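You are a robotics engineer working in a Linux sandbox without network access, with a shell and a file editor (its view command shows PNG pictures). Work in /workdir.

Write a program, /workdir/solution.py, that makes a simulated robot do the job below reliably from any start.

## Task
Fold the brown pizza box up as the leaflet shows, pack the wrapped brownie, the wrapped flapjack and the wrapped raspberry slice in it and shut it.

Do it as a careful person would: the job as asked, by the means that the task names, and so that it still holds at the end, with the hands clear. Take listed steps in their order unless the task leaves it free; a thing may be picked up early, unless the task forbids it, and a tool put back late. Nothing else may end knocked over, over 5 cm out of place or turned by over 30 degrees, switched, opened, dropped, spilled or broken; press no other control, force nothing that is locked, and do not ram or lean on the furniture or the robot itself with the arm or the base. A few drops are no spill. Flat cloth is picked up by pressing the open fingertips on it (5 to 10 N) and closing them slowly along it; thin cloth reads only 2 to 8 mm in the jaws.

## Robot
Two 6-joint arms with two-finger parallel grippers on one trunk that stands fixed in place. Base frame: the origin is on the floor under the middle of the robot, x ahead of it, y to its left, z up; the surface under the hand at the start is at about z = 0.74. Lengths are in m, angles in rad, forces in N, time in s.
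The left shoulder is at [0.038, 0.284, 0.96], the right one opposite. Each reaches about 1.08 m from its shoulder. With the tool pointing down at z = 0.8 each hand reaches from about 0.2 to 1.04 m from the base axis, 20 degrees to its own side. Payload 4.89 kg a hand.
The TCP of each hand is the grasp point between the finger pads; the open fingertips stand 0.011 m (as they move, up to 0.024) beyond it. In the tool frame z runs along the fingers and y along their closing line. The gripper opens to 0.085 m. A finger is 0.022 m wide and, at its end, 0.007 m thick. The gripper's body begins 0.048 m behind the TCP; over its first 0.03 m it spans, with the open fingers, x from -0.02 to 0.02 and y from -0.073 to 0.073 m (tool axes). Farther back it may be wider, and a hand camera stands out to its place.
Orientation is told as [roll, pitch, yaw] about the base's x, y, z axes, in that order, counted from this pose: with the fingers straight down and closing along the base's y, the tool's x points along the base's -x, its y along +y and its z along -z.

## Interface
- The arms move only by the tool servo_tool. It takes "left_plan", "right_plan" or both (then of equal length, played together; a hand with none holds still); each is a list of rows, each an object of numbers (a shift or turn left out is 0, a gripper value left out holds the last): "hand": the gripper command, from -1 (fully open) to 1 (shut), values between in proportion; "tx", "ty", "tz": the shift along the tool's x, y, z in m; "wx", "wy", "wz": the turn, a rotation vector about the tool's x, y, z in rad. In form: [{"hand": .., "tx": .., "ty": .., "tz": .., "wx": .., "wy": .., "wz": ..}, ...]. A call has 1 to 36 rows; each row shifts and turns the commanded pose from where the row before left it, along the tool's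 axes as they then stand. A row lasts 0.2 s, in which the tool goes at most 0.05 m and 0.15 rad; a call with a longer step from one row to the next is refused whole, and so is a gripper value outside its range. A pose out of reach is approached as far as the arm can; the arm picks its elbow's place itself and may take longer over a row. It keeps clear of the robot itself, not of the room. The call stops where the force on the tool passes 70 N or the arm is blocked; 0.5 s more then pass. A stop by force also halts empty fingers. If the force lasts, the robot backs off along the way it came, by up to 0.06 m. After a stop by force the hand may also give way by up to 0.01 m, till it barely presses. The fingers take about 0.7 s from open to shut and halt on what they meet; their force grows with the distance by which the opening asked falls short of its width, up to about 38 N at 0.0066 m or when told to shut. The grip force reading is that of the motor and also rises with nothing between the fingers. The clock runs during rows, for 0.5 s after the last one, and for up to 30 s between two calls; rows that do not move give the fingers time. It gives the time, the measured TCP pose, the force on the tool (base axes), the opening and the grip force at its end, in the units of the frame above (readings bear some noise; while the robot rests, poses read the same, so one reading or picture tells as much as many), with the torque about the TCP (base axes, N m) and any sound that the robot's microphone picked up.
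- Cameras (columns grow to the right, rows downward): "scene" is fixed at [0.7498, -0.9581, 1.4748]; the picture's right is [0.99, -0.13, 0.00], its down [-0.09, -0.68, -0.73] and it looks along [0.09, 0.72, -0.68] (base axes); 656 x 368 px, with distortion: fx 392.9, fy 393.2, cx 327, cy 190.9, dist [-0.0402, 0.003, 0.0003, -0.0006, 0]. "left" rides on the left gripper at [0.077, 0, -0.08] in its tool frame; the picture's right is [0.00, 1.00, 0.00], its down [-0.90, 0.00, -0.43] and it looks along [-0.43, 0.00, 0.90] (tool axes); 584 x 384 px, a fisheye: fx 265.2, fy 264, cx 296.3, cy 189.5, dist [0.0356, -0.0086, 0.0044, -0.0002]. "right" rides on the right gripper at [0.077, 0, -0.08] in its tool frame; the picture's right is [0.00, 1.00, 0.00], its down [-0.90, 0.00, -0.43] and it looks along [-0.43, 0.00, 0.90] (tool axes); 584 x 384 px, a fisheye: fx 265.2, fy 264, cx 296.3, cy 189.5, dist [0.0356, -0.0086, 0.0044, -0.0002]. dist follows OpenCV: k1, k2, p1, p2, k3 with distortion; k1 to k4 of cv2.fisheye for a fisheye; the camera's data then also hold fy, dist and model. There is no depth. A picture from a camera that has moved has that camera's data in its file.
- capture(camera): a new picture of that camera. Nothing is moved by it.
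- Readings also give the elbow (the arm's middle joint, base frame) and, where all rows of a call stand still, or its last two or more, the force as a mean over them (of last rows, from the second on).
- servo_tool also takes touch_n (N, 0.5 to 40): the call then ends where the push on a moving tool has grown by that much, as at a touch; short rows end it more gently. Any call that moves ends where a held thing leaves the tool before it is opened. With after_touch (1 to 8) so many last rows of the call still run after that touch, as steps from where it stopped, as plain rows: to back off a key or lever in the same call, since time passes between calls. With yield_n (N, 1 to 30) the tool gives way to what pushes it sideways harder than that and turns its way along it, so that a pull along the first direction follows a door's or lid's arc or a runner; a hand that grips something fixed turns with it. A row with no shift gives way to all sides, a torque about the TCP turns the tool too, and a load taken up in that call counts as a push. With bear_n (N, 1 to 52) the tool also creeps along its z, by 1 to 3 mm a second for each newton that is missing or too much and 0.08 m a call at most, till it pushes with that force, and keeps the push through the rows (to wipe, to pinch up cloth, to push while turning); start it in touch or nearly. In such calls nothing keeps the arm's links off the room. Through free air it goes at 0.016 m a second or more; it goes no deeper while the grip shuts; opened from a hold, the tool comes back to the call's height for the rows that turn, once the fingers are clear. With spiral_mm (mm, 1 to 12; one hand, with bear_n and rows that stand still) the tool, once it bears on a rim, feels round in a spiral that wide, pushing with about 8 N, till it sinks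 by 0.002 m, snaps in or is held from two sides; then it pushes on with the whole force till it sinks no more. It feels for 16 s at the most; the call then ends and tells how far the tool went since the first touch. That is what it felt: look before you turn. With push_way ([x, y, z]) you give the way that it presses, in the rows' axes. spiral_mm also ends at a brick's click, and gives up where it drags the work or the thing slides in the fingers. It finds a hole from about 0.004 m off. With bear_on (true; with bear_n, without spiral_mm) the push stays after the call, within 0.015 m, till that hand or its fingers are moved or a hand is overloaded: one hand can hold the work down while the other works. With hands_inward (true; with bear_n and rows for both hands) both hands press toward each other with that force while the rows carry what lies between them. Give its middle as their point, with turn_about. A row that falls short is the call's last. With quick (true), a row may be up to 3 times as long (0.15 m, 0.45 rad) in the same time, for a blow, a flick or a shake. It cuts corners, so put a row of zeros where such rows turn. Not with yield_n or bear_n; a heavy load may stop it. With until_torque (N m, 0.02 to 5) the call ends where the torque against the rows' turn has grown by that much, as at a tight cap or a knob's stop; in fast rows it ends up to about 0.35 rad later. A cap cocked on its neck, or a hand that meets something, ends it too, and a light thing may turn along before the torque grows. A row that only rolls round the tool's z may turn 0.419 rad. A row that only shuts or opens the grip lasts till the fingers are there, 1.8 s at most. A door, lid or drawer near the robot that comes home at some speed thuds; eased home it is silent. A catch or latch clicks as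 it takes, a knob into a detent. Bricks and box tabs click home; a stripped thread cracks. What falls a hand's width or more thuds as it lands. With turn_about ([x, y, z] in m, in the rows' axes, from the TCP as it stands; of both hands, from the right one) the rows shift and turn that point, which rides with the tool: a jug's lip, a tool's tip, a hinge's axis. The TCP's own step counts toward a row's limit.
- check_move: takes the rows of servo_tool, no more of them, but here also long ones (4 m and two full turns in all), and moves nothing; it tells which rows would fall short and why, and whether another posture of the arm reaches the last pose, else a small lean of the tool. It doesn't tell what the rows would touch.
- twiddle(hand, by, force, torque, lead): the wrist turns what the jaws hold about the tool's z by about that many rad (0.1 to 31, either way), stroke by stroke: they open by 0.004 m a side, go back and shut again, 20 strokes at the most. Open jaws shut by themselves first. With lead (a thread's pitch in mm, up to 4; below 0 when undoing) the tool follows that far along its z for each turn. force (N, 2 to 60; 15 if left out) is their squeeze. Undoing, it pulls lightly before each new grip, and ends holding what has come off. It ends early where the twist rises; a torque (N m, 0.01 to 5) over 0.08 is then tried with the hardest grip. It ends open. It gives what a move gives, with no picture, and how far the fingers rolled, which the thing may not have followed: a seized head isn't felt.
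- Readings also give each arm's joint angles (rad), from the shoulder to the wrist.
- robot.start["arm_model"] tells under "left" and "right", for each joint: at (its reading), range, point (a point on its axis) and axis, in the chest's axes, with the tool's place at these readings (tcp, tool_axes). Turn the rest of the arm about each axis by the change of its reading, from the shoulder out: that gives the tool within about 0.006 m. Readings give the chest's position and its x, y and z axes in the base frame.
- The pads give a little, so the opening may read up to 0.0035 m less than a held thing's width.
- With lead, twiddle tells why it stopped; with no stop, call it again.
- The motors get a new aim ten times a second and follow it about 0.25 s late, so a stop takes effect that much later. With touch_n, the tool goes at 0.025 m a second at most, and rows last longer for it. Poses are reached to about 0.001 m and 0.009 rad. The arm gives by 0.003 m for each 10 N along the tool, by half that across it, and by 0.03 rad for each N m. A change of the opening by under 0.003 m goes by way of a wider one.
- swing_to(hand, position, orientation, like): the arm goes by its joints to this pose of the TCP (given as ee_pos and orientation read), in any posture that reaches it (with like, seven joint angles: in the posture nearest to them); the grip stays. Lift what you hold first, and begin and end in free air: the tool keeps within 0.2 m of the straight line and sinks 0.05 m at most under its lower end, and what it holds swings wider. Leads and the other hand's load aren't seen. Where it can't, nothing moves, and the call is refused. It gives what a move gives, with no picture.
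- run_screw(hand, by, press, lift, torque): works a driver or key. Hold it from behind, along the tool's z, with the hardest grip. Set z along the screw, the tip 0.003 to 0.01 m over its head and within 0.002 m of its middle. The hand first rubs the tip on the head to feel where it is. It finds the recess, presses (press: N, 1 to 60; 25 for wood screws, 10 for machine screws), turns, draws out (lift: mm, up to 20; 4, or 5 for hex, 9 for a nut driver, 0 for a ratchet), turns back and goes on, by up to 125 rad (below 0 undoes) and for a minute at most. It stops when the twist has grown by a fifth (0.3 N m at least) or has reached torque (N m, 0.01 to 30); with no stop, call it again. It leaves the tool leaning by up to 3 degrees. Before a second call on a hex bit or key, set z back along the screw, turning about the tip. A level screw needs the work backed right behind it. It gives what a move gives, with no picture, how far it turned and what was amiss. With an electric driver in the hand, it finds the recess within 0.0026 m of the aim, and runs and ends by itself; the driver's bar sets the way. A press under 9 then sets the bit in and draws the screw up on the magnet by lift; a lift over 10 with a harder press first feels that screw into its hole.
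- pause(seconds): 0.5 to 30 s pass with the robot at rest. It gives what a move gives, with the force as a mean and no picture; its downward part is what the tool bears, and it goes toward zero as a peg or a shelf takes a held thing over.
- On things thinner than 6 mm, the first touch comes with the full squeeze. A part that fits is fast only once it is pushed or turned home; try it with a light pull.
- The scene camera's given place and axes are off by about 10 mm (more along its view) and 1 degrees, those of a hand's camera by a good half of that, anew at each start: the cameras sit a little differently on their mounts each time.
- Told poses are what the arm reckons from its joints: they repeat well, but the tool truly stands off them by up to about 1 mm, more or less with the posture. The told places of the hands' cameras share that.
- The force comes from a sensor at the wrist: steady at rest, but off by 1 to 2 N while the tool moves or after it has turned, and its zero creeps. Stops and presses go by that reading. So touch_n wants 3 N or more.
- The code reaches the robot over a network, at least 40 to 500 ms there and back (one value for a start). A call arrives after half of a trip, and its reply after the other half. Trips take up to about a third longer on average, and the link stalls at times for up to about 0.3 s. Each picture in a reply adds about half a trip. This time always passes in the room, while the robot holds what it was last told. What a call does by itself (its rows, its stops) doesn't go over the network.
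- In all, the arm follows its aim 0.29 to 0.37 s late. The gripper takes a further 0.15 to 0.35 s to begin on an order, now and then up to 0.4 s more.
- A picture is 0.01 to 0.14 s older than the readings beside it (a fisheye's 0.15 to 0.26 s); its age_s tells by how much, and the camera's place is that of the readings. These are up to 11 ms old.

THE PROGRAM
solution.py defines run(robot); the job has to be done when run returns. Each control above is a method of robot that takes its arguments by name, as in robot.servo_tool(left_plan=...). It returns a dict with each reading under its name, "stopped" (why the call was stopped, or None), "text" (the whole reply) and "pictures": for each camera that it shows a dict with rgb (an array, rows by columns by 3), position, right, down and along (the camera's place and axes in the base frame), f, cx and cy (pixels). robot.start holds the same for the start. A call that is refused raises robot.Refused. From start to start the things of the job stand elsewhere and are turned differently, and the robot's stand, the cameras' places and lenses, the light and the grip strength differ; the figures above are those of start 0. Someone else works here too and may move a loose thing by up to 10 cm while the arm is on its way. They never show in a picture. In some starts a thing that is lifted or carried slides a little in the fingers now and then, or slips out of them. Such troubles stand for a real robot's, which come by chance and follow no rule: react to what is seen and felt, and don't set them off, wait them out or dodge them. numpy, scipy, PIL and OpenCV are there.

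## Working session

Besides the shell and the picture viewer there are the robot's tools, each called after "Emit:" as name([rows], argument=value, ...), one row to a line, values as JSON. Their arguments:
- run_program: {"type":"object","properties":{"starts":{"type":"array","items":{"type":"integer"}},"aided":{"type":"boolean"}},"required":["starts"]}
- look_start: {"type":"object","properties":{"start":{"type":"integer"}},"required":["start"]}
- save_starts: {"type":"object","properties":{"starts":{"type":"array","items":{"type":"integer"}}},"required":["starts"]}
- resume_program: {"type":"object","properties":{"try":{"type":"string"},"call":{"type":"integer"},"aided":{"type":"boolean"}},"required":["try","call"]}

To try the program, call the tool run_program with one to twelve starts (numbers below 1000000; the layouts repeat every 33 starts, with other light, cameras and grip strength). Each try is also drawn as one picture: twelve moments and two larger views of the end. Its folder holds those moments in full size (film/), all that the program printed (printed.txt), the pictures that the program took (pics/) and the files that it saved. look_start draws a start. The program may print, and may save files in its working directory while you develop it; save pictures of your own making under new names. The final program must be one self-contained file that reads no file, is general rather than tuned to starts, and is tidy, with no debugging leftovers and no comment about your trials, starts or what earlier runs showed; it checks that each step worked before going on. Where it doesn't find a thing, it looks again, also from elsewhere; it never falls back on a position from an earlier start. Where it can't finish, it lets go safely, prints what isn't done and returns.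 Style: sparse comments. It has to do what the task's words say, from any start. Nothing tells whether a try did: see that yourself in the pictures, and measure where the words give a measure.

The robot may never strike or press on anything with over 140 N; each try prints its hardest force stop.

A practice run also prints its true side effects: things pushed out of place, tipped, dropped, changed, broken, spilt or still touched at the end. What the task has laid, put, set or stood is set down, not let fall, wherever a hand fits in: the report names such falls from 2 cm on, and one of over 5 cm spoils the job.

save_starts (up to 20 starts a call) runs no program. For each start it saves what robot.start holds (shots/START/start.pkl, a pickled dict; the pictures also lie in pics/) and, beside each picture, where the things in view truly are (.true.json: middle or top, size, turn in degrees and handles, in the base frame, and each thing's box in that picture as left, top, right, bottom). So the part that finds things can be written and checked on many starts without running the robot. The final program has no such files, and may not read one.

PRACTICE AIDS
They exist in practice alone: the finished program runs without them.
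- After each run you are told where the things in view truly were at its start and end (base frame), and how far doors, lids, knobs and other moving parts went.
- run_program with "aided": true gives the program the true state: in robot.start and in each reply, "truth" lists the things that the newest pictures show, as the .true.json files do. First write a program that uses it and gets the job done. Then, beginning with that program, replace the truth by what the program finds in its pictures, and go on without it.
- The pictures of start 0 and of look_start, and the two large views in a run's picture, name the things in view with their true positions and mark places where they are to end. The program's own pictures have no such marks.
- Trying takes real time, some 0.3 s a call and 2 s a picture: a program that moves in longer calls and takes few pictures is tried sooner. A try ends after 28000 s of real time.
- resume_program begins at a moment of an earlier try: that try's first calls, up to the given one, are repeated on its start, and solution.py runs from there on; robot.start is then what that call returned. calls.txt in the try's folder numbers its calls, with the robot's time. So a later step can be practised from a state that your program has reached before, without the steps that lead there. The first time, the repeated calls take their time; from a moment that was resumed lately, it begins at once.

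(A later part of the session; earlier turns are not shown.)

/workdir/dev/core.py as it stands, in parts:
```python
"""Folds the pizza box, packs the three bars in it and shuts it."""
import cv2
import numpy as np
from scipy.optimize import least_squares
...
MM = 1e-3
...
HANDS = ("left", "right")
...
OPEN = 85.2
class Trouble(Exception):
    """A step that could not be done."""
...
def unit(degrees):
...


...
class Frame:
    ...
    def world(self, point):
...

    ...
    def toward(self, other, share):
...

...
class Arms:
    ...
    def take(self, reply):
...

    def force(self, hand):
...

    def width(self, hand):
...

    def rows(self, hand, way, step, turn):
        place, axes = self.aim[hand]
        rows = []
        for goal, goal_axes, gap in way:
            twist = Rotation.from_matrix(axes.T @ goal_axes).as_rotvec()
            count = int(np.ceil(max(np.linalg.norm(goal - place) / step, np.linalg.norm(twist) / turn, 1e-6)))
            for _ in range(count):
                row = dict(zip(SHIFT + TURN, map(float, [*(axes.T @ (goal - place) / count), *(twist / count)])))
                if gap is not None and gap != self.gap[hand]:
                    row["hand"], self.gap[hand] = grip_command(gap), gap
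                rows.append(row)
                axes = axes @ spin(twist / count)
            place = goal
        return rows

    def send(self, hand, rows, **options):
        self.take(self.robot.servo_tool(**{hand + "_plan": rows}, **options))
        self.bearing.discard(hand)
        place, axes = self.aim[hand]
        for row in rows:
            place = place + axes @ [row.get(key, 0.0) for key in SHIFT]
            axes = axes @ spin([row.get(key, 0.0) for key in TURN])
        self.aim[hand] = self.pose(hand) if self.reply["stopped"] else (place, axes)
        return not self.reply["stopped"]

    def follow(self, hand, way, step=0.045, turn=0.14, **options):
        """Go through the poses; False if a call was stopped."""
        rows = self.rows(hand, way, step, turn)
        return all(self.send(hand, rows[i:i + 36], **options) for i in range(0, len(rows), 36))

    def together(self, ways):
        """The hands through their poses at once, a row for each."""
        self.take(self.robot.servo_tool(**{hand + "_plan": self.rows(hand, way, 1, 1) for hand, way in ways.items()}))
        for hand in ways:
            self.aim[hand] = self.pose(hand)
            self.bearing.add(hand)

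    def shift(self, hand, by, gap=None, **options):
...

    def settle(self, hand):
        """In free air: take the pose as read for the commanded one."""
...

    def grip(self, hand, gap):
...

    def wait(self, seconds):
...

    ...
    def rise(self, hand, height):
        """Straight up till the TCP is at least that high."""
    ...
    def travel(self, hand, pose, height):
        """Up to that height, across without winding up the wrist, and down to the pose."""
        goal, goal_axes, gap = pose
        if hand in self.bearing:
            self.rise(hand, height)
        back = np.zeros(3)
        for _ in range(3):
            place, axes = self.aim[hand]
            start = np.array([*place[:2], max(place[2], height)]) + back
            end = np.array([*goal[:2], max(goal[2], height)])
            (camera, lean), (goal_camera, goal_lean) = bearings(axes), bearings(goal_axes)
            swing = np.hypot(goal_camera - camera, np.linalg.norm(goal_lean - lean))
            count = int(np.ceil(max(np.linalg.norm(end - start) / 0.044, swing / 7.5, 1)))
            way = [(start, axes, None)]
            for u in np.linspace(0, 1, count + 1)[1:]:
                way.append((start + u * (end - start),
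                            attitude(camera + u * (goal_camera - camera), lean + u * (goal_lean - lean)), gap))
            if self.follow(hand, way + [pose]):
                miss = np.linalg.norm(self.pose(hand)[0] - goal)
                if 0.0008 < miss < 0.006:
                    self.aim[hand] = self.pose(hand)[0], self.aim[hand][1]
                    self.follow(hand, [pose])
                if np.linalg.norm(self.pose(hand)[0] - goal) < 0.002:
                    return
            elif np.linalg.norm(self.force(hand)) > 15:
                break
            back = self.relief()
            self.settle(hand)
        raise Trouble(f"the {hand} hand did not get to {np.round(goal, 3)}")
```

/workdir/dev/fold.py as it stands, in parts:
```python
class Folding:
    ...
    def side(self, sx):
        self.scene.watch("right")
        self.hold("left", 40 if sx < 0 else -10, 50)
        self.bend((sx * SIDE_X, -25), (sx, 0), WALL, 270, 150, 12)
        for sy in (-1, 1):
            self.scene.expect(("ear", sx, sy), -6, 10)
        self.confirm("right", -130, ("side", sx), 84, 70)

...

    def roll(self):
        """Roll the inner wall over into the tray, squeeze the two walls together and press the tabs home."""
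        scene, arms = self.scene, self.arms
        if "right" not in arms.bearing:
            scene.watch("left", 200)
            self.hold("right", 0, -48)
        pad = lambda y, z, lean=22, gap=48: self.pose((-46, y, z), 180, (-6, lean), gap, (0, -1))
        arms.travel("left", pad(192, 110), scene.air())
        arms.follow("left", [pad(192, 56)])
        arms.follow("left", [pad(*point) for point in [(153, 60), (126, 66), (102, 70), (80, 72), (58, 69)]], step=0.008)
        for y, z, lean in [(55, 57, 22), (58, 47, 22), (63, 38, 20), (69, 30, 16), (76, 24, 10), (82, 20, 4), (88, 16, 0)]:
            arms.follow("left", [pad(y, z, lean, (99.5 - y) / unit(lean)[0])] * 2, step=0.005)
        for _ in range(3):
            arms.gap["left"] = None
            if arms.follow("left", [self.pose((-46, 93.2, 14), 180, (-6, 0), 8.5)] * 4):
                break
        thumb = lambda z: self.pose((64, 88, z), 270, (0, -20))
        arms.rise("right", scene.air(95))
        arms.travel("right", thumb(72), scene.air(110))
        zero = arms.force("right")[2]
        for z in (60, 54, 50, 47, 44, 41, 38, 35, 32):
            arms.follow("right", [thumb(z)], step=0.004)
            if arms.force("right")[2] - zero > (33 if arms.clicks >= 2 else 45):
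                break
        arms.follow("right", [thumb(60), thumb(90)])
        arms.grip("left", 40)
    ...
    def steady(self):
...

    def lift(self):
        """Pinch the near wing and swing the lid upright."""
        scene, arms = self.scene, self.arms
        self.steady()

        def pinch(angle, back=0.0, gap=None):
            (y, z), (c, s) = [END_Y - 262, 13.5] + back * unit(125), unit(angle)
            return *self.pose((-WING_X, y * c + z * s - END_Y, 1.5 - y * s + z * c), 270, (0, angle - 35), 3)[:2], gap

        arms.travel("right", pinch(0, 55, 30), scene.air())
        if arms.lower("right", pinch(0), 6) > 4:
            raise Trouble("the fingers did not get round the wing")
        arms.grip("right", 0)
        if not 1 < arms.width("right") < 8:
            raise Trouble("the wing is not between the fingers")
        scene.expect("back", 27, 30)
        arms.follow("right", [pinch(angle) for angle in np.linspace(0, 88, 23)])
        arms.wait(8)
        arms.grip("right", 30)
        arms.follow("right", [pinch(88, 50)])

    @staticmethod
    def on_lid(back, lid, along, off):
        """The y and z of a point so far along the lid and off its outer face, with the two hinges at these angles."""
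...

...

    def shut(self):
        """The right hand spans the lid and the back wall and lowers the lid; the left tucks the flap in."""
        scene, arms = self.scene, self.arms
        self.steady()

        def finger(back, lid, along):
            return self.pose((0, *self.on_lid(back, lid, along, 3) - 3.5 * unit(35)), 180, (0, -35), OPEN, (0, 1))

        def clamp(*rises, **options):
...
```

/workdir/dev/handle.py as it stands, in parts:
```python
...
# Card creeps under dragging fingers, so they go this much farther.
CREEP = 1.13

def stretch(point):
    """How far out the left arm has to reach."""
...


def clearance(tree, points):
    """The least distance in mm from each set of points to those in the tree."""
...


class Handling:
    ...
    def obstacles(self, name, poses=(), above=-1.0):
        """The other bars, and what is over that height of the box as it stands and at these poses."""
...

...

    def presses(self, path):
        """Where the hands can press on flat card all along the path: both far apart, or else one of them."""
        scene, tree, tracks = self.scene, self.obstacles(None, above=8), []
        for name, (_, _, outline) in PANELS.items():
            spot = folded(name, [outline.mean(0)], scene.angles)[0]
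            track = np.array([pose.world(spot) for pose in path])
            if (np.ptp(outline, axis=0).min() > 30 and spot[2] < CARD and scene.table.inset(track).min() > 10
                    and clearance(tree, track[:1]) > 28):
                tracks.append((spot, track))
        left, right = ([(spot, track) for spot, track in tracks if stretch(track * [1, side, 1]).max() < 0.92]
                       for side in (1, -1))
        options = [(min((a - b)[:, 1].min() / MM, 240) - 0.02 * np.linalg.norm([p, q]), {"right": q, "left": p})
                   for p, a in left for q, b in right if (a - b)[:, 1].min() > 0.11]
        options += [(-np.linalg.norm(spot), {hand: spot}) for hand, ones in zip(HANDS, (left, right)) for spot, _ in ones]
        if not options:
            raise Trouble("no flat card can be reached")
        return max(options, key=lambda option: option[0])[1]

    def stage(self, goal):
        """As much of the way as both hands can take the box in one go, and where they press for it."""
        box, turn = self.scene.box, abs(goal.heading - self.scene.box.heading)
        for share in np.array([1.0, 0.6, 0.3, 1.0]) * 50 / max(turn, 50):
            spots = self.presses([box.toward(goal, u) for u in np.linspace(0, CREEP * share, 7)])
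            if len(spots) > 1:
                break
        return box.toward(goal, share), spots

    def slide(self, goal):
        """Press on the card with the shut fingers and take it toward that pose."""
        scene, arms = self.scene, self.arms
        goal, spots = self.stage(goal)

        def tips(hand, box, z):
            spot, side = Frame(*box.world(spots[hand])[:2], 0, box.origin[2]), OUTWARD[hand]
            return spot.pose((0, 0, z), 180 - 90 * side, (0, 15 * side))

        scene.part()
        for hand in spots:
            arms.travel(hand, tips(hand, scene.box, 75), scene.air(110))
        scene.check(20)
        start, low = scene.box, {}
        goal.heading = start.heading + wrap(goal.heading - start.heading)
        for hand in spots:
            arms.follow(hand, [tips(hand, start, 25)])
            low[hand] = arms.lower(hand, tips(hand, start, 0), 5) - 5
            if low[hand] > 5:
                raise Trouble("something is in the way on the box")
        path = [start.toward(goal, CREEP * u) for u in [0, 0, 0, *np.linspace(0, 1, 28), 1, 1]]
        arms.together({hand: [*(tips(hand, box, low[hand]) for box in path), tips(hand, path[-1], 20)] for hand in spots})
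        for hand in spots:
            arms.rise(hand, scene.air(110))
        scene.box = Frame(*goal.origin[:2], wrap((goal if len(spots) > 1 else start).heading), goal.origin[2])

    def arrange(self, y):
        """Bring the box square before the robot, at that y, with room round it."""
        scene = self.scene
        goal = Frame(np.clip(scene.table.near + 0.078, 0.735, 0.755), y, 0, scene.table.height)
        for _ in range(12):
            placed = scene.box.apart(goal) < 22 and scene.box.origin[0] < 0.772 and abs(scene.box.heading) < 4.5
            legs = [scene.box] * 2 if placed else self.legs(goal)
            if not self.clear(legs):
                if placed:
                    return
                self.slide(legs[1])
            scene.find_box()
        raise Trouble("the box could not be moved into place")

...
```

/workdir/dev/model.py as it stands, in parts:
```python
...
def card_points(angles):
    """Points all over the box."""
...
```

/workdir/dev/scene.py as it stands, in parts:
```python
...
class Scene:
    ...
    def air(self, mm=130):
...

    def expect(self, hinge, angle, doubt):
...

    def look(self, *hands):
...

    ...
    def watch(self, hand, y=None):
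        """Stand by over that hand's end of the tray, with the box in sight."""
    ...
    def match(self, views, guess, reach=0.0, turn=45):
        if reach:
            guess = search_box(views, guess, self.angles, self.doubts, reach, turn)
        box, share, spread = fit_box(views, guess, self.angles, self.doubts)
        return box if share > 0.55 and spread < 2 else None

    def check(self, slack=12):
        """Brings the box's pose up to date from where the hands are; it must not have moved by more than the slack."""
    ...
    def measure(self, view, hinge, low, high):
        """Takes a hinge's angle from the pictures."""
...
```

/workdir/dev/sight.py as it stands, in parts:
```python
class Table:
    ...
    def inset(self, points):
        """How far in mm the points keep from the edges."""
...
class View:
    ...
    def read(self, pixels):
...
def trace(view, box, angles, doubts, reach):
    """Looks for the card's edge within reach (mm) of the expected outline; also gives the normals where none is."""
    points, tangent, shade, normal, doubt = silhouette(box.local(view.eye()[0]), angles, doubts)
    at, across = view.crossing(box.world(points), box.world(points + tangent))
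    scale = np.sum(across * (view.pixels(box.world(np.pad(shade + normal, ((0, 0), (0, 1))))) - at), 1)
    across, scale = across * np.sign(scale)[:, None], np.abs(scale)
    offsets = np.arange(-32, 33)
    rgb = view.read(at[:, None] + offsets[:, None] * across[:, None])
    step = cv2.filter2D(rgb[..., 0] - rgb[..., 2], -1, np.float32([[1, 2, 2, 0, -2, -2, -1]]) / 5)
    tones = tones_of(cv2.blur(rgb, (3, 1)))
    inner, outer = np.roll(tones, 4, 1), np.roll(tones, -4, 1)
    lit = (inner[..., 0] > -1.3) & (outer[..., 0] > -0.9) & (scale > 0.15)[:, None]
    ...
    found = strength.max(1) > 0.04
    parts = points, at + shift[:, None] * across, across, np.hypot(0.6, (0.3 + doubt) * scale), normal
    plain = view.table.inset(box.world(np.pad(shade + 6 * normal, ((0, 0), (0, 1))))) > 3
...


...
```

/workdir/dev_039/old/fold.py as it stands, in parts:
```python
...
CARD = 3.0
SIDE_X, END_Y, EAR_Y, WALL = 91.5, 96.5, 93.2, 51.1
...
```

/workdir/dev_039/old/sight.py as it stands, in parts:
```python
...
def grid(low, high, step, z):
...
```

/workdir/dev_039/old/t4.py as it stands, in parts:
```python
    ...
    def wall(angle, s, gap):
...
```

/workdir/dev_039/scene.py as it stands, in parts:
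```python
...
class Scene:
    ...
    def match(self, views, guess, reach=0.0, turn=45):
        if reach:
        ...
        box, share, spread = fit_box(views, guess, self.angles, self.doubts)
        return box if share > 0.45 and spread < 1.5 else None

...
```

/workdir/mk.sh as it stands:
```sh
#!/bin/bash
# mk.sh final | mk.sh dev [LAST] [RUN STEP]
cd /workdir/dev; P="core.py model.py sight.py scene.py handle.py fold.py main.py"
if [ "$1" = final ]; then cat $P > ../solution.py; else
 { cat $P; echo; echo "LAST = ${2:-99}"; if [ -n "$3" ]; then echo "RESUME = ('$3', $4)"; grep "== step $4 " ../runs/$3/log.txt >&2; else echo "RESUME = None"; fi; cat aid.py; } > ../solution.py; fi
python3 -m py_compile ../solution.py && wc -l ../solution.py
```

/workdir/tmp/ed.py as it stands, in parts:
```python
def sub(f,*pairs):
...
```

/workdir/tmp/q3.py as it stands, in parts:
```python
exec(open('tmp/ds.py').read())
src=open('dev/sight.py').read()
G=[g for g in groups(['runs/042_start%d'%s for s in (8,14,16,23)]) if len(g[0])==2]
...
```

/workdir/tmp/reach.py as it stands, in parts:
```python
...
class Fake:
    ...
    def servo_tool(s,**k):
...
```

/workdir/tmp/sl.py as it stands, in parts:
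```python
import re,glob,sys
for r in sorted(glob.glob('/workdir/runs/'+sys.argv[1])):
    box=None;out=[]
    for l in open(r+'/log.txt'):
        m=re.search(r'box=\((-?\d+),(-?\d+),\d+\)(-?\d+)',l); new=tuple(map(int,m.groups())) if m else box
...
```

```bash
cd /workdir && cp -r dev dev_043 && grep -h "^END" runs/04[02]*/log.txt | cut -c1-420 | head -3 && cat > tmp/e50.py <<'E'
exec(open('tmp/ed.py').read())
sub('sight.py',('(0.3 + doubt)','(0.6 + doubt)'))
sub('scene.py',('share > 0.55','share > 0.45'))
sub('core.py',
('import cv2\n','import re\n\nimport cv2\n'),
('''        place, axes = self.aim[hand]
        rows = []
        for goal, goal_axes, gap in way:
''','''        """The rows through the poses, and for each the index of the pose that it leads to."""
        place, axes = self.aim[hand]
        rows, legs = [], []
        for leg, (goal, goal_axes, gap) in enumerate(way):
'''),
('''                rows.append(row)
''','''                rows.append(row)
                legs.append(leg)
'''),
('''        return rows

''','''        return rows, legs

'''),
('''        self.aim[hand] = self.pose(hand) if self.reply["stopped"] else (place, axes)
''','''        self.aim[hand] = place, axes
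        if self.reply["stopped"]:
            self.aim[hand], self.gap[hand] = self.pose(hand), None
'''),
('''    def follow(self, hand, way, step=0.045, turn=0.14, **options):
        """Go through the poses; False if a call was stopped."""
        rows = self.rows(hand, way, step, turn)
        return all(self.send(hand, rows[i:i + 36], **options) for i in range(0, len(rows), 36))
''','''    def follow(self, hand, way, step=0.045, turn=0.14, slips=4, **options):
        """Go through the poses, also where something slips from the fingers; False if stopped otherwise."""
        rows, legs = self.rows(hand, way, step, turn)
        for first in range(0, len(rows), 36):
            if not self.send(hand, rows[first:first + 36], **options):
                slip = re.search(r"row (\\d+).*left the tool", self.reply["stopped"])
                if not (slip and slips):
                    return False
                leg = legs[min(first + int(slip[1]), len(legs)) - 1]
                return self.follow(hand, way[leg:], step, turn, slips - 1, **options)
        return True
'''),
('''        self.take(self.robot.servo_tool(**{hand + "_plan": self.rows(hand, way, 1, 1) for hand, way in ways.items()}))
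''','''        plans = {hand + "_plan": self.rows(hand, way, 1, 1)[0] for hand, way in ways.items()}
        self.take(self.robot.servo_tool(**plans))
'''))
s=open('dev/handle.py').read()
a=s.index('    def presses('); b=s.index('    def slide(')
s=s[:a]+'''    def presses(self, path):
        """Where the hands can press well inside the flat card all along the path: both far apart, or else one."""
        scene, card = self.scene, card_points(self.scene.angles)
        spots, ring = grid((-110, -330), (111, 180), 22, CARD).reshape(-1, 3), 28 * unit(np.arange(0, 360, 30)).T
        spots = spots[cKDTree(card[card[:, 2] < CARD, :2]).query(spots[:, None, :2] + ring)[0].max(1) < 5]
        tracks = np.stack([pose.world(spots) for pose in path], 1)
        free = (clearance(self.obstacles(None, above=8), tracks[:, :1]) > 28) & (scene.table.inset(tracks).min(1) > 10)
        left, right = (np.flatnonzero(free & (stretch(tracks * [1, side, 1]).max(1) < 0.92)) for side in (1, -1))
        cost = 0.1 * np.linalg.norm(spots, axis=1)
        apart = (tracks[left, None, :, 1] - tracks[right, :, 1]).min(-1) / MM
        if apart.max(initial=0) > 110:
            score = np.where(apart > 110, np.minimum(apart, 220) - cost[left, None] - cost[right], -np.inf)
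            i, j = np.unravel_index(score.argmax(), score.shape)
            return {"right": spots[right[j]], "left": spots[left[i]]}
        options = [(cost[i], hand, i) for hand, ones in zip(HANDS, (left, right)) for i in ones]
        if not options:
            raise Trouble("no flat card can be reached")
        _, hand, i = min(options)
        return {hand: spots[i]}

    def stage(self, goal):
        """As much of the way as both hands can take the box in one go, and where they press for it."""
        box = self.scene.box
        way = box.apart(goal) + 2.5 * abs(goal.heading - box.heading)
        for share in np.array([1.0, 0.6, 0.3, 1.0]) * 110 / max(way, 110):
            spots = self.presses([box.toward(goal, u) for u in np.linspace(0, CREEP * share, 7)])
            if len(spots) > 1:
                break
        return box.toward(goal, share), spots

'''+s[b:]
open('dev/handle.py','w').write(s)
sub('handle.py',('CREEP = 1.13','CREEP = 1.18'),('tips(hand, scene.box, 75)','tips(hand, scene.box, 110)'),('for _ in range(12):','for _ in range(25):'),
('''        arms.together({hand: [*(tips(hand, box, low[hand]) for box in path), tips(hand, path[-1], 20)] for hand in spots})
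''','''        arms.together({hand: [*(tips(hand, box, low[hand]) for box in path), tips(hand, path[-1], 20)]
                       for hand in spots})
'''))
sub('fold.py',
('''        for _ in range(3):
            arms.gap["left"] = None
            if arms.follow("left", [self.pose((-46, 93.2, 14), 180, (-6, 0), 8.5)] * 4):
                break
        thumb = lambda z: self.pose((64, 88, z), 270, (0, -20))
        arms.rise("right", scene.air(95))
        arms.travel("right", thumb(72), scene.air(110))
        zero = arms.force("right")[2]
        for z in (60, 54, 50, 47, 44, 41, 38, 35, 32):
            arms.follow("right", [thumb(z)], step=0.004)
            if arms.force("right")[2] - zero > (33 if arms.clicks >= 2 else 45):
                break
        arms.follow("right", [thumb(60), thumb(90)])
''','''        arms.follow("left", [self.pose((-46, 93.2, 14), 180, (-6, 0), 8.5)] * 4)
        arms.rise("right", scene.air(95))
        self.thumb(64, 33)
'''),
('''    def roll(self):''','''    def thumb(self, x, newtons):
        """Press on the top of the front wall, and harder while its tabs have not clicked."""
        arms = self.arms
        pose = lambda z: self.pose((x, 88, z), 270, (0, -20))
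        arms.travel("right", pose(72), self.scene.air(110))
        zero = arms.force("right")[2]
        for z in (60, 54, 50, 47, 44, 41, 38, 35, 32):
            arms.follow("right", [pose(z)], step=0.004)
            if arms.force("right")[2] - zero > (newtons if arms.clicks >= 2 else 45):
                break
        arms.follow("right", [pose(60), pose(90)])

    def roll(self):'''),
('''        scene.watch("right")
        scene.watch("left")
        scene.check(30)
''','''        scene.watch("left", 200)
        self.thumb(-10, 38)
        scene.watch("right")
        scene.check(30)
'''),
('''        arms.wait(8)
        arms.grip("right", 30)
        arms.follow("right", [pinch(88, 50)])
''','''        arms.wait(8)
        if arms.width("right") < 1:
            raise Trouble("the wing slipped out of the fingers")
        arms.grip("right", 30)
        arms.follow("right", [pinch(88, 50)])
'''))
E
python3 tmp/e50.py && python3 tmp/arr.py
```

```text
END {'box': '(743,-1,741)-1/t0', 'brow': '(743,48,754)0/t0', 'flap': '(741,-8,754)179/t0', 'rasp': '(741,-60,754)-1/t0', 'RW': '88', 'RBE': '90', 'LID': '92', 'BW': '88', 'FLAP': '88', 'IW': '90', 'RS': '89', 'WT': '89', 'LW': '93', 'RFE': '90', 'FW': '89', 'LBE': '90', 'LS': '89', 'LFE': '90'}
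END {'box': '(738,-66,741)-7/t0', 'brow': '(678,310,751)90/t0', 'flap': '(821,261,751)65/t0', 'rasp': '(964,92,751)73/t0', 'RBE': '1', 'BW': '0', 'RW': '0', 'LID': '0', 'RS': '1', 'LBE': '0', 'LW': '0', 'FLAP': '0', 'LS': '0', 'RFE': '0', 'FW': '0', 'WT': '0', 'LFE': '0', 'IW': '0'}
END {'box': '(743,-5,741)1/t0', 'brow': '(741,40,754)1/t0', 'flap': '(742,-10,754)1/t0', 'rasp': '(743,-62,754)-179/t0', 'RBE': '90', 'RS': '89', 'RW': '88', 'BW': '90', 'RFE': '90', 'LID': '90', 'IW': '91', 'FW': '89', 'FLAP': '90', 'LW': '92', 'LBE': '90', 'LS': '89', 'WT': '88', 'LFE': '90'}
[((0, 1), 13), ((0, 2), 39), ((0, 3), 19), ((0, 4), 4), ((1, 1), 7), ((1, 2), 10), ((1, 3), 14), ((1, 4), 10), ((1, 5), 6), ((1, 6), 10), ((1, 7), 5), ((1, 8), 9), ((1, 9), 4)] 29.882619559987944
```

```bash
cd /workdir && cat > tmp/e51.py <<'E'
s=open('dev/fold.py').read()
a=s.index('    def shut(')
s=s[:a]+'''    def span(self, rise):
        """The right hand's open fingers across the back wall and the lid, which stands so many degrees open."""
        y = 85 * unit(rise + 11)[0] - 2
        z = 1.5 + WALL + 1.5 / unit(rise)[0] + y * np.tan(np.radians(rise))
        return self.pose((0, y - END_Y, z), 180, (0, -rise - 11), OPEN, (0, 1))

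    def clamp(self, *rises, **options):
        for rise in rises:
            self.arms.follow("right", [self.span(rise)], **options)

    def tuck(self):
        """The right hand lowers the lid while the left guides the flap in behind the front wall."""
        scene, arms = self.scene, self.arms
        self.steady()

        def finger(back, lid, along):
            return self.pose((0, *self.on_lid(back, lid, along, 3) - 3.5 * unit(35)), 180, (0, -35), OPEN, (0, 1))

        def guide(y, z):
            return self.pose((0, y + 10.8, z - 2.3), 90, (0, 12), OPEN)

        arms.travel("right", finger(45, 15, 75), scene.air(100))
        for point in [(65, 22, 70), (80, 27, 70), (92, 33, 68), (92, 45, 70), (91, 57, 73)]:
            arms.follow("right", [finger(*point)], step=0.012)
        self.clamp(25, step=0.008)
        arms.shift("left", scene.box.axes @ [0, 0.008, 0.02])
        arms.shift("left", scene.box.axes @ [0, 0.04, 0.02])
        arms.settle("left")
        arms.travel("left", guide(130, 78), scene.air(0))
        self.clamp(20, step=0.008)
        for point in [(108, 78), (100, 70), (91, 64), (82.5, 61)]:
            arms.follow("left", [guide(*point)], step=0.005)
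        self.clamp(16, 12, 9, step=0.003, turn=0.03)
        arms.follow("left", [guide(100, 62), guide(130, 90)])

    def shut(self):
        scene, arms = self.scene, self.arms
        if scene.angles["lid"] < 70:
            self.tuck()
        else:
            arms.travel("right", self.span(25), scene.air(200))
            self.clamp(16, 9, step=0.005)
        self.clamp(4, 1, -1, step=0.003, turn=0.03)
        arms.wait(10)
        arms.shift("right", scene.box.axes @ [0, -0.005, 0.004])
        arms.rise("right", scene.air(200))
        for hinge in ("back", "lid", "flap", ("wing", -1), ("wing", 1), ("ear", -1, -1), ("ear", 1, -1)):
            scene.expect(hinge, 90, 3)
        arms.travel("left", self.pose((0, 180, 120), 90, (0, 45), OPEN), scene.air())
        arms.wait(3)
        angle = scene.measure(*scene.look("left"), "lid", 30, 96)
        if angle < 70:
            for hinge, rest in (("back", 52), ("lid", 45), ("flap", 55)):
                scene.expect(hinge, rest, 20)
        if angle < 86:
            raise Trouble("the lid did not stay shut")
'''
open('dev/fold.py','w').write(s)
E
python3 tmp/e51.py && ./mk.sh dev && python3 tmp/reach.py 0.755 | tail -4
```

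```text
1474 ../solution.py
Traceback (most recent call last):
  File "/workdir/tmp/reach.py", line 43, in <module>
    x=float(sys.argv[1]); res=[go1(x,dy,hd) for dy,hd in((0,0),(.012,3.5),(-.012,-3.5),(.012,-3.5),(-.012,3.5))]
                               ~~~^^^^^^^^^
  File "/workdir/tmp/reach.py", line 38, in go1
    try: step(*args)
         ~~~~^^^^^^^
  File "<string>", line 80, in side
  File "<string>", line 69, in confirm
TypeError: list indices must be integers or slices, not str
```

Emit:
run_program(starts=[8,0,1,2], aided=true)

```text
start 8: the program ran to its end; ended at 3713 s after 1955 calls; force stops 0; side effects: bake box on the floor; picture: runs/044_start8/film.png
truly, at the start (base frame, m): brown pizza box middle [0.788, -0.231, 0.741], turned 5.0 degrees; wrapped brownie middle [0.686, 0.27, 0.751], turned -85.0 degrees; brown pizza box inside top [0.788, -0.229, 0.743], turned 5.0 degrees; wrapped flapjack middle [0.935, 0.048, 0.751], turned 71.0 degrees; wrapped raspberry slice middle [0.903, 0.209, 0.751], turned 96.0 degrees; brown pizza box left side middle [0.672, -0.241, 0.741], turned to 0.0 degrees (shut 90.0, open 0.0); brown pizza box left back ear middle [0.661, -0.12, 0.741], turned to 0.0 degrees (shut 90.0, open 0.0); brown pizza box left front ear middle [0.683, -0.363, 0.741], turned to -0.0 degrees (shut 90.0, open 0.0); brown pizza box back wall middle [0.777, -0.109, 0.741], turned to -0.0 degrees (shut 90.0, open 0.0); brown pizza box front wall middle [0.8, -0.352, 0.741], turned to -0.0 degrees (shut 90.0, open 0.0); brown pizza box wall top middle [0.802, -0.381, 0.741], turned to -0.0 degrees (shut 90.0, open 0.0); brown pizza box left lid wing middle [0.659, 0.001, 0.741], turned to 0.0 degrees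 (shut 90.0, open 0.0); brown pizza box inner wall middle [0.805, -0.409, 0.741], turned to 0.0 degrees (shut 90.0, open 0.0); brown pizza box lid flap middle [0.756, 0.12, 0.741], turned to 0.0 degrees (shut 90.0, open 0.0); brown pizza box right side middle [0.905, -0.22, 0.741], turned to 0.0 degrees (shut 90.0, open 0.0); brown pizza box lid middle [0.766, 0.008, 0.741], turned to 0.0 degrees (shut 90.0, open 0.0)
truly, at the end (base frame, m): brown pizza box middle [0.655, -0.045, 0.002], turned 82.0 degrees; wrapped brownie middle [0.686, 0.27, 0.751], turned -85.0 degrees; brown pizza box inside top [0.653, -0.045, 0.003], turned 82.0 degrees; wrapped flapjack middle [0.669, 0.4, 0.751], turned 0.0 degrees; wrapped raspberry slice middle [0.903, 0.209, 0.751], turned 96.0 degrees
truly, parts that move: brown pizza box left side turns from 90 (shut) to 0 (open) degrees: 0 at the start, -1 to 0.1 on the way, 0.1 at the end; brown pizza box left back ear turns from 90 (shut) to 0 (open) degrees: 0 at the start, -0.2 to 1.3 on the way, 0.3 at the end; brown pizza box left front ear turns from 90 (shut) to 0 (open) degrees: -0 at the start, -0 to 0.6 on the way, 0.3 at the end; brown pizza box back wall turns from 90 (shut) to 0 (open) degrees: -0 at the start, -2.8 to 0.2 on the way, -2.1 at the end; brown pizza box front wall turns from 90 (shut) to 0 (open) degrees: -0 at the start, -2.6 to 0.1 on the way, -2.6 at the end; brown pizza box wall top turns from 90 (shut) to 0 (open) degrees: -0 at the start, -1 to 0.3 on the way, -1 at the end; brown pizza box left lid wing turns from 90 (shut) to 0 (open) degrees: 0 at the start, -0.3 to 0 on the way, -0.3 at the end; brown pizza box inner wall turns from 90 (shut) to 0 (open) degrees: 0 at the start, -0.7 to 0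 on the way, -0.7 at the end
Could not fold the sides up yet: the box could not be moved into place.
Could not fold the sides up yet: the box could not be moved into place.
Could not fold the sides up yet: the box was not found.
Could not fold the sides up yet: the box was not found.
Could not fold the sides up yet: the box was not found.
Not done: fold the sides up, turn the ears in, fold the front wall up, lock the inner wall, fold the wings up, fold the flap up, pack the brownie, pack the flapjack, pack the raspberry slice, raise the lid, bend the lid over, shut the lid.

start 0: the program ran to its end; ended at 1212 s after 571 calls; force stops 0; side effects: none; picture: runs/044_start0/film.png
truly, at the start (base frame, m): brown pizza box middle [0.78, -0.224, 0.741], turned -160.0 degrees; wrapped brownie middle [0.728, 0.062, 0.751], turned -86.0 degrees; brown pizza box inside top [0.78, -0.226, 0.743], turned -160.0 degrees; wrapped flapjack middle [0.837, 0.121, 0.751], turned -109.0 degrees; wrapped raspberry slice middle [0.991, 0.023, 0.751], turned 163.0 degrees; brown pizza box right side middle [0.67, -0.265, 0.741], turned to 0.0 degrees (shut 90.0, open 0.0); brown pizza box right back ear middle [0.712, -0.379, 0.741], turned to 0.0 degrees (shut 90.0, open 0.0); brown pizza box right front ear middle [0.627, -0.15, 0.741], turned to -0.0 degrees (shut 90.0, open 0.0); brown pizza box back wall middle [0.822, -0.339, 0.741], turned to -0.0 degrees (shut 90.0, open 0.0); brown pizza box front wall middle [0.737, -0.11, 0.741], turned to -0.0 degrees (shut 90.0, open 0.0); brown pizza box right lid wing middle [0.763, -0.489, 0.741], turned to 0.0 degrees (shut 90.0, open 0.0); brown pizza box wall top middle [0.727, -0.083, 0.741], turned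 to -0.0 degrees (shut 90.0, open 0.0); brown pizza box lid middle [0.863, -0.449, 0.741], turned to 0.0 degrees (shut 90.0, open 0.0); brown pizza box inner wall middle [0.717, -0.056, 0.741], turned to 0.0 degrees (shut 90.0, open 0.0); brown pizza box left side middle [0.89, -0.184, 0.741], turned to 0.0 degrees (shut 90.0, open 0.0); brown pizza box left back ear middle [0.932, -0.298, 0.741], turned to 0.0 degrees (shut 90.0, open 0.0)
truly, at the end (base frame, m): brown pizza box back wall middle [0.744, -0.111, 0.767], turned to 87.5 degrees (shut 90.0, open 0.0); brown pizza box wall top middle [0.742, 0.08, 0.792], turned to 92.3 degrees (shut 90.0, open 0.0); brown pizza box front wall middle [0.742, 0.083, 0.767], turned to 89.5 degrees (shut 90.0, open 0.0); brown pizza box right lid wing middle [0.656, -0.018, 0.773], turned to 88.8 degrees (shut 90.0, open 0.0)
truly, parts that move: brown pizza box right side turns from 90 (shut) to 0 (open) degrees: 0 at the start, -0.3 to 142.2 on the way, 89.6 at the end; brown pizza box right back ear turns from 90 (shut) to 0 (open) degrees: 0 at the start, -16.9 to 153.4 on the way, 89.9 at the end; brown pizza box right front ear turns from 90 (shut) to 0 (open) degrees: -0 at the start, -16.9 to 154.8 on the way, 89.6 at the end; brown pizza box back wall turns from 90 (shut) to 0 (open) degrees: -0 at the start, -1.1 to 90.5 on the way, 87.5 at the end; brown pizza box front wall turns from 90 (shut) to 0 (open) degrees: -0 at the start, -0.1 to 90.6 on the way, 89.5 at the end; brown pizza box right lid wing turns from 90 (shut) to 0 (open) degrees: 0 at the start, 0 to 156.1 on the way, 88.8 at the end; brown pizza box wall top turns from 90 (shut) to 0 (open) degrees: -0 at the start, -0 to 93.6 on the way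, 92.3 at the end; brown pizza box lid turns from 90 (shut) to 0 (open) degrees: 0 at the start, -2.3 to 92.1 on the way, 92.1 at the end
The box is folded, packed and shut.

start 1: the program ran to its end; ended at 1065 s after 585 calls; force stops 0; side effects: none; picture: runs/044_start1/film.png
truly, at the start (base frame, m): brown pizza box middle [0.739, -0.2, 0.741], turned -173.0 degrees; wrapped brownie middle [0.682, 0.141, 0.751], turned -86.0 degrees; brown pizza box inside top [0.739, -0.202, 0.743], turned -173.0 degrees; wrapped flapjack middle [0.754, 0.298, 0.751], turned -172.0 degrees; wrapped raspberry slice middle [0.931, 0.187, 0.751], turned 3.0 degrees; brown pizza box right side middle [0.623, -0.215, 0.741], turned to 0.0 degrees (shut 90.0, open 0.0); brown pizza box back wall middle [0.754, -0.322, 0.741], turned to -0.0 degrees (shut 90.0, open 0.0); brown pizza box right back ear middle [0.638, -0.336, 0.741], turned to 0.0 degrees (shut 90.0, open 0.0); brown pizza box front wall middle [0.723, -0.079, 0.741], turned to -0.0 degrees (shut 90.0, open 0.0); brown pizza box right front ear middle [0.607, -0.094, 0.741], turned to -0.0 degrees (shut 90.0, open 0.0); brown pizza box left side middle [0.855, -0.186, 0.741], turned to 0.0 degrees (shut 90.0, open 0.0); brown pizza box left back ear middle [0.87, -0.307, 0.741], turned to 0.0 degrees (shut 90.0, open 0.0); brown pizza box lid middle [0.769, -0.438, 0.741], turned to 0.0 degrees (shut 90.0, open 0.0); brown pizza box wall top middle [0.72, -0.05, 0.741], turned to -0.0 degrees (shut 90.0, open 0.0); brown pizza box right lid wing middle [0.663, -0.455, 0.741], turned to 0.0 degrees (shut 90.0, open 0.0); brown pizza box inner wall middle [0.716, -0.022, 0.741], turned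 to 0.0 degrees (shut 90.0, open 0.0)
truly, at the end (base frame, m): brown pizza box middle [0.742, -0.005, 0.741], turned -180.0 degrees; brown pizza box wall top middle [0.742, 0.089, 0.793], turned to 89.3 degrees (shut 90.0, open 0.0); brown pizza box back wall middle [0.743, -0.102, 0.767], turned to 89.1 degrees (shut 90.0, open 0.0); brown pizza box front wall middle [0.742, 0.092, 0.767], turned to 89.4 degrees (shut 90.0, open 0.0); brown pizza box inner wall middle [0.742, 0.085, 0.767], turned to 89.9 degrees (shut 90.0, open 0.0); brown pizza box lid flap middle [0.742, 0.081, 0.769], turned to 88.5 degrees (shut 90.0, open 0.0)
truly, parts that move: brown pizza box right side turns from 90 (shut) to 0 (open) degrees: 0 at the start, 0 to 142.7 on the way, 89.3 at the end; brown pizza box back wall turns from 90 (shut) to 0 (open) degrees: -0 at the start, -1.3 to 90.5 on the way, 89.1 at the end; brown pizza box right back ear turns from 90 (shut) to 0 (open) degrees: 0 at the start, -18.3 to 156.8 on the way, 89.5 at the end; brown pizza box front wall turns from 90 (shut) to 0 (open) degrees: -0 at the start, -0.2 to 90.6 on the way, 89.4 at the end; brown pizza box right front ear turns from 90 (shut) to 0 (open) degrees: -0 at the start, -18.3 to 154.6 on the way, 89.6 at the end; brown pizza box left side turns from 90 (shut) to 0 (open) degrees: 0 at the start, 0 to 141.4 on the way, 89.3 at the end; brown pizza box left back ear turns from 90 (shut) to 0 (open) degrees: 0 at the start, -14.1 to 156 on the way, 90.8 at the end; brown pizza box lid turns from 90 (shut) to 0 (open) degrees: 0 at the start, -2.4 to 91.5 on the way, 91.5 at the end
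Could not turn the ears in yet: the box is not in sight.
Could not turn the ears in yet: the box is not in sight.
Could not turn the ears in yet: the box is not in sight.
Could not turn the ears in yet: the box is not in sight.
The box is folded, packed and shut.

start 2: the program ran to its end; ended at 1308 s after 655 calls; force stops 0; side effects: none; picture: runs/044_start2/film.png
truly, at the start (base frame, m): brown pizza box middle [0.821, -0.167, 0.741], turned -177.0 degrees; wrapped brownie middle [0.71, 0.342, 0.751], turned 36.0 degrees; brown pizza box inside top [0.821, -0.168, 0.743], turned -177.0 degrees; wrapped flapjack middle [0.77, 0.162, 0.751], turned -17.0 degrees; wrapped raspberry slice middle [0.949, 0.169, 0.751], turned 3.0 degrees; brown pizza box right side middle [0.704, -0.174, 0.741], turned to 0.0 degrees (shut 90.0, open 0.0); brown pizza box right front ear middle [0.697, -0.051, 0.741], turned to -0.0 degrees (shut 90.0, open 0.0); brown pizza box right back ear middle [0.711, -0.295, 0.741], turned to 0.0 degrees (shut 90.0, open 0.0); brown pizza box front wall middle [0.814, -0.045, 0.741], turned to -0.0 degrees (shut 90.0, open 0.0); brown pizza box wall top middle [0.812, -0.016, 0.741], turned to -0.0 degrees (shut 90.0, open 0.0); brown pizza box back wall middle [0.828, -0.289, 0.741], turned to -0.0 degrees (shut 90.0, open 0.0); brown pizza box inner wall middle [0.811, 0.012, 0.741], turned to 0.0 degrees (shut 90.0, open 0.0); brown pizza box right lid wing middle [0.728, -0.415, 0.741], turned to 0.0 degrees (shut 90.0, open 0.0); brown pizza box lid middle [0.835, -0.406, 0.741], turned to 0.0 degrees (shut 90.0, open 0.0); brown pizza box left side middle [0.938, -0.16, 0.741], turned to 0.0 degrees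 (shut 90.0, open 0.0); brown pizza box left front ear middle [0.931, -0.038, 0.741], turned to -0.0 degrees (shut 90.0, open 0.0)
truly, at the end (base frame, m): brown pizza box middle [0.742, -0.01, 0.741], turned -180.0 degrees; brown pizza box back wall middle [0.743, -0.108, 0.767], turned to 87.6 degrees (shut 90.0, open 0.0); brown pizza box wall top middle [0.742, 0.083, 0.792], turned to 91.6 degrees (shut 90.0, open 0.0); brown pizza box front wall middle [0.742, 0.086, 0.767], turned to 89.4 degrees (shut 90.0, open 0.0); brown pizza box inner wall middle [0.742, 0.079, 0.767], turned to 87.6 degrees (shut 90.0, open 0.0)
truly, parts that move: brown pizza box right side turns from 90 (shut) to 0 (open) degrees: 0 at the start, 0 to 142 on the way, 89.5 at the end; brown pizza box right front ear turns from 90 (shut) to 0 (open) degrees: -0 at the start, -16.4 to 156 on the way, 89.6 at the end; brown pizza box right back ear turns from 90 (shut) to 0 (open) degrees: 0 at the start, -16.4 to 154.7 on the way, 89.9 at the end; brown pizza box front wall turns from 90 (shut) to 0 (open) degrees: -0 at the start, -0.1 to 90.5 on the way, 89.4 at the end; brown pizza box wall top turns from 90 (shut) to 0 (open) degrees: -0 at the start, -0 to 92.8 on the way, 91.6 at the end; brown pizza box back wall turns from 90 (shut) to 0 (open) degrees: -0 at the start, -1.1 to 90.5 on the way, 87.6 at the end; brown pizza box inner wall turns from 90 (shut) to 0 (open) degrees: 0 at the start, -0.1 to 127.4 on the way, 87.6 at the end; brown pizza box right lid wing turns from 90 (shut) to 0 (open) degrees: 0 at the start, 0 to 155.1 on the way, 89.5 at the end
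Could not fold the sides up yet: the flapjack slipped out of the fingers.
Could not lock the inner wall yet: the tabs did not click into their slots.
Could not pack the flapjack yet: the flapjack slipped out of the fingers.
The box is folded, packed and shut.
```

```bash
cd /workdir; grep -E "slide.together|^!!|slide.lower" runs/044_start8/log.txt | sed -E 's/stop [0-9]+.*//; s/arrange.slide.//; s/ w0//g' | awk '/lower/{printf "%s ", $4; next} {print $1, $4,$6,$8,$9,$10,$11,$12}' | head -56
```

```text
R(21.4,110.5,5.3) L(-22.5,-109.6,4.9) #83 L(34.5,-181.4,19.9) R(79.4,39.1,19.2) box=(700,-191,742)-163/t0    
R(88.1,87.8,5.3) L(-88.7,-87.6,4.8) #110 L(15.9,-123.5,19.8) R(-14.1,124.2,19.6) box=(700,-191,742)-124/t0    
R(109.6,23.0,5.3) L(-110.7,1.3,4.8) #134 L(-68.7,-85.7,19.9) R(51.7,99.6,19.9) box=(706,-187,742)-92/t0 LFE=1 BW=-1 LBE=1 LID=-2
R(110.0,-44.2,5.3) L(-110.0,66.3,4.7) #161 L(-119.1,-45.3,19.8) R(102.6,61.1,20.0) box=(711,-188,742)-77/t0    
R(109.8,-87.7,5.2) L(-88.2,66.6,4.8) #187 L(-107.0,-29.1,19.6) R(136.9,32.4,20.2) box=(680,-196,742)-70/t0 LS=-1 BW=-1  
R(89.3,-87.4,5.2) L(-87.9,87.9,4.8) #212 L(-123.0,-14.8,19.8) R(124.1,15.9,19.5) box=(681,-196,742)-65/t0    
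R(88.6,-110.0,5.3) L(-66.0,87.9,4.7) #235 L(-108.9,2.5,19.6) R(141.7,2.0,19.9) box=(658,-201,742)-60/t0 LS=-1 BW=-1  
R(109.7,-131.2,5.5) L(-43.9,44.5,4.8) #263 L(-90.9,77.9,20.2) R(123.9,-16.0,19.9) box=(661,-196,742)-58/t0    
R(110.0,-133.0,5.0) L(-43.5,44.3,4.9) #290 L(-89.3,79.3,20.0) R(125.2,-14.4,20.0) box=(661,-196,742)-58/t0    
R(110.1,-133.1,5.3) L(-43.7,43.6,5.1) #316 L(-88.4,78.8,19.6) R(125.7,-13.9,20.3) box=(661,-195,742)-58/t0 LBE=1   
R(110.4,-131.7,5.2) L(-44.6,45.9,4.7) #343 L(-88.9,78.6,19.6) R(126.1,-13.9,19.9) box=(661,-195,742)-58/t0 LBE=1   
R(109.9,-131.6,5.3) L(-44.5,44.6,4.7) #368 L(-88.7,79.6,20.2) R(125.7,-13.9,19.9) box=(661,-194,742)-58/t0    
R(109.5,-130.9,5.2) L(-43.6,44.4,4.8) #395 L(-89.1,78.9,20.2) R(125.9,-13.6,19.6)     
R(109.7,-131.6,5.2) L(-43.5,45.0,4.8) #421 L(-87.9,78.2,19.8) R(127.1,-13.8,19.9) box=(661,-193,742)-58/t0 LFE=0   
R(111.1,-131.1,5.3) L(-44.4,44.8,4.8) #447 L(-88.4,78.5,20.1) R(127.4,-13.5,19.4) box=(661,-193,742)-58/t0    
R(110.7,-132.0,5.2) L(-44.7,43.3,4.7) #474 L(-87.8,78.4,19.9) R(127.3,-13.8,19.4)     
R(110.2,-131.8,5.5) L(-43.7,44.8,4.7) #501 L(-88.6,78.5,19.8) R(127.3,-12.8,19.8) box=(661,-192,742)-58/t0    
R(110.5,-132.0,5.2) L(-43.6,44.4,4.9) #527 L(-88.6,78.5,19.7) R(127.1,-13.4,20.1) box=(661,-192,742)-58/t0    
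R(111.0,-131.9,5.2) L(-44.1,44.0,4.8) #553 L(-88.4,78.9,19.8) R(127.5,-13.3,19.9) box=(661,-191,742)-58/t0    
R(110.2,-131.4,5.2) L(-43.5,43.7,4.8) #578 L(-87.8,78.8,19.7) R(127.7,-14.0,20.1)     
R(111.0,-131.7,5.1) L(-43.6,44.0,4.9) #601 L(-87.3,78.5,19.9) R(127.2,-13.0,20.0)     
R(110.5,-131.4,5.2) L(-44.9,43.8,4.7) #626 L(-87.7,77.9,19.6) R(127.4,-13.3,20.1) box=(662,-191,742)-58/t0    
R(109.7,-131.1,5.3) L(-43.3,44.7,4.8) #650 L(-88.1,78.0,19.9) R(127.7,-13.7,19.9) box=(662,-190,742)-58/t0    
R(110.7,-132.4,5.1) L(-43.7,44.4,4.9) #675 L(-88.2,77.8,20.0) R(127.9,-13.5,20.1) box=(661,-190,742)-58/t0    
!! fold sides yet: the box could not
R(109.7,-131.7,5.1) L(-44.1,44.5,5.0) #711 L(-88.3,78.4,19.9) R(127.6,-12.9,19.9) box=(661,-190,742)-58/t0    
R(110.7,-132.3,5.3) L(-44.2,44.1,4.8) #738 L(-88.1,77.9,20.0) R(127.9,-13.3,19.8) box=(661,-189,742)-58/t0    
R(110.2,-131.9,5.4) L(-43.5,44.0,4.8) #764 L(-88.1,78.1,19.8) R(128.0,-13.3,19.7) box=(661,-189,742)-58/t0    
R(110.9,-131.9,5.2) L(-44.4,44.6,4.9) #789 L(-88.3,77.2,19.6) R(128.1,-13.2,19.7) box=(661,-189,742)-58/t0    
R(110.3,-131.6,5.4) L(-43.5,44.5,4.8) #815 L(-87.4,77.4,19.8) R(129.0,-13.5,19.8) box=(661,-188,742)-58/t0    
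R(110.0,-131.9,5.2) L(-44.5,45.1,5.0) #840 L(-87.5,77.6,19.7) R(127.9,-13.1,20.1)     
R(110.0,-132.5,5.1) L(-43.7,43.8,5.0) #866 L(-87.3,77.4,19.8) R(128.9,-13.0,20.0) box=(661,-187,742)-58/t0    
R(110.1,-131.8,5.2) L(-44.0,44.6,4.9) #892 L(-87.2,77.0,19.9) R(129.1,-12.8,20.0) LBE=1    
R(111.3,-131.9,5.5) L(-44.6,44.8,4.9) #918 L(-86.6,77.1,20.0) R(128.4,-13.4,19.8) box=(661,-186,742)-58/t0    
R(111.0,-132.6,5.5) L(-44.6,45.8,4.8) #945 L(-86.6,77.4,19.6) R(129.8,-12.5,19.6) box=(661,-186,742)-58/t0    
R(110.1,-131.5,5.5) L(-43.5,43.1,5.0) #969 L(-86.5,77.2,20.0) R(129.5,-12.5,19.7)     
R(110.1,-132.1,5.4) L(-43.4,45.1,4.8) #994 L(-87.0,77.8,20.2) R(130.0,-12.5,19.5) box=(661,-185,742)-58/t0    
R(110.1,-131.9,5.3) L(-43.6,45.3,4.9) #1018 L(-85.8,77.3,19.5) R(130.4,-12.3,20.1) box=(661,-184,742)-58/t0    
R(110.0,-131.2,5.3) L(-44.7,44.8,4.9) #1042 L(-86.2,77.9,19.7) R(130.4,-11.7,19.5)     
R(109.9,-132.0,5.3) L(-44.1,46.1,4.7) #1069 L(-85.8,76.2,19.5) R(130.1,-11.9,19.9) box=(661,-183,742)-58/t0    
R(110.2,-130.6,5.4) L(-44.4,44.1,4.8) #1095 L(-85.8,76.7,19.7) R(131.2,-11.6,19.8) box=(661,-182,742)-58/t0    
R(109.4,-132.3,5.4) L(-44.2,43.8,4.6) #1121 L(-86.0,76.9,19.8) R(131.1,-11.8,19.3) box=(661,-181,742)-58/t0    
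R(110.1,-132.1,5.3) L(-43.6,44.2,4.7) #1145 L(-85.1,77.8,19.7) R(131.0,-11.8,19.5) box=(661,-181,742)-58/t0    
R(110.7,-132.1,5.2) L(-44.1,43.9,4.8) #1169 L(-85.0,78.0,19.1) R(131.2,-12.0,19.7)     
R(109.3,-132.1,5.4) L(-43.8,44.2,4.7) #1195 L(-85.2,77.5,19.8) R(131.9,-11.8,19.4) box=(661,-180,742)-58/t0    
R(110.7,-132.0,5.4) L(-44.5,44.5,4.8) #1221 L(-85.2,76.6,19.6) R(131.3,-11.8,19.4) box=(661,-179,742)-58/t0    
R(109.4,-131.9,5.4) L(-44.0,45.1,4.8) #1248 L(-84.9,76.3,19.3) R(131.9,-12.5,19.6) box=(661,-179,742)-58/t0    
R(110.8,-132.6,5.3) L(-44.8,44.3,4.7) #1273 L(-84.2,76.6,19.6) R(132.1,-12.0,19.3) box=(661,-179,742)-58/t0    
R(110.9,-131.7,5.4) L(-43.6,45.2,4.8) #1296 L(-85.0,76.4,19.0) R(132.6,-11.6,19.2) box=(661,-178,742)-58/t0    
R(109.7,-132.5,5.4) L(-44.1,44.0,4.9) #1321 L(-84.9,76.4,19.5) R(132.5,-10.6,19.3)     
!! fold sides yet: the box could not
R(110.8,-132.1,5.3) L(-43.4,43.3,4.8) #1359 L(-84.1,76.6,19.1) R(132.9,-11.3,19.6) box=(661,-177,742)-58/t0    
R(109.5,-132.3,5.2) L(-44.4,44.2,4.7) #1385 L(-84.2,75.9,19.4) R(133.5,-11.2,20.3)     
R(110.0,-132.2,5.3) L(-43.5,44.1,4.9) #1412 L(-84.1,76.7,19.3) R(133.5,-10.7,19.6) box=(661,-176,742)-58/t0 LBE=1   
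R(110.1,-132.0,5.3) L(-43.9,44.6,4.8) #1438 L(-84.2,76.0,19.0) R(132.4,-11.5,20.0)     
R(110.0,-131.3,5.3) L(-43.4,43.0,4.9) #1463 L(-83.7,76.3,19.6) R(133.6,-10.9,20.3) box=(661,-175,742)-58/t0 LBE=1   
```

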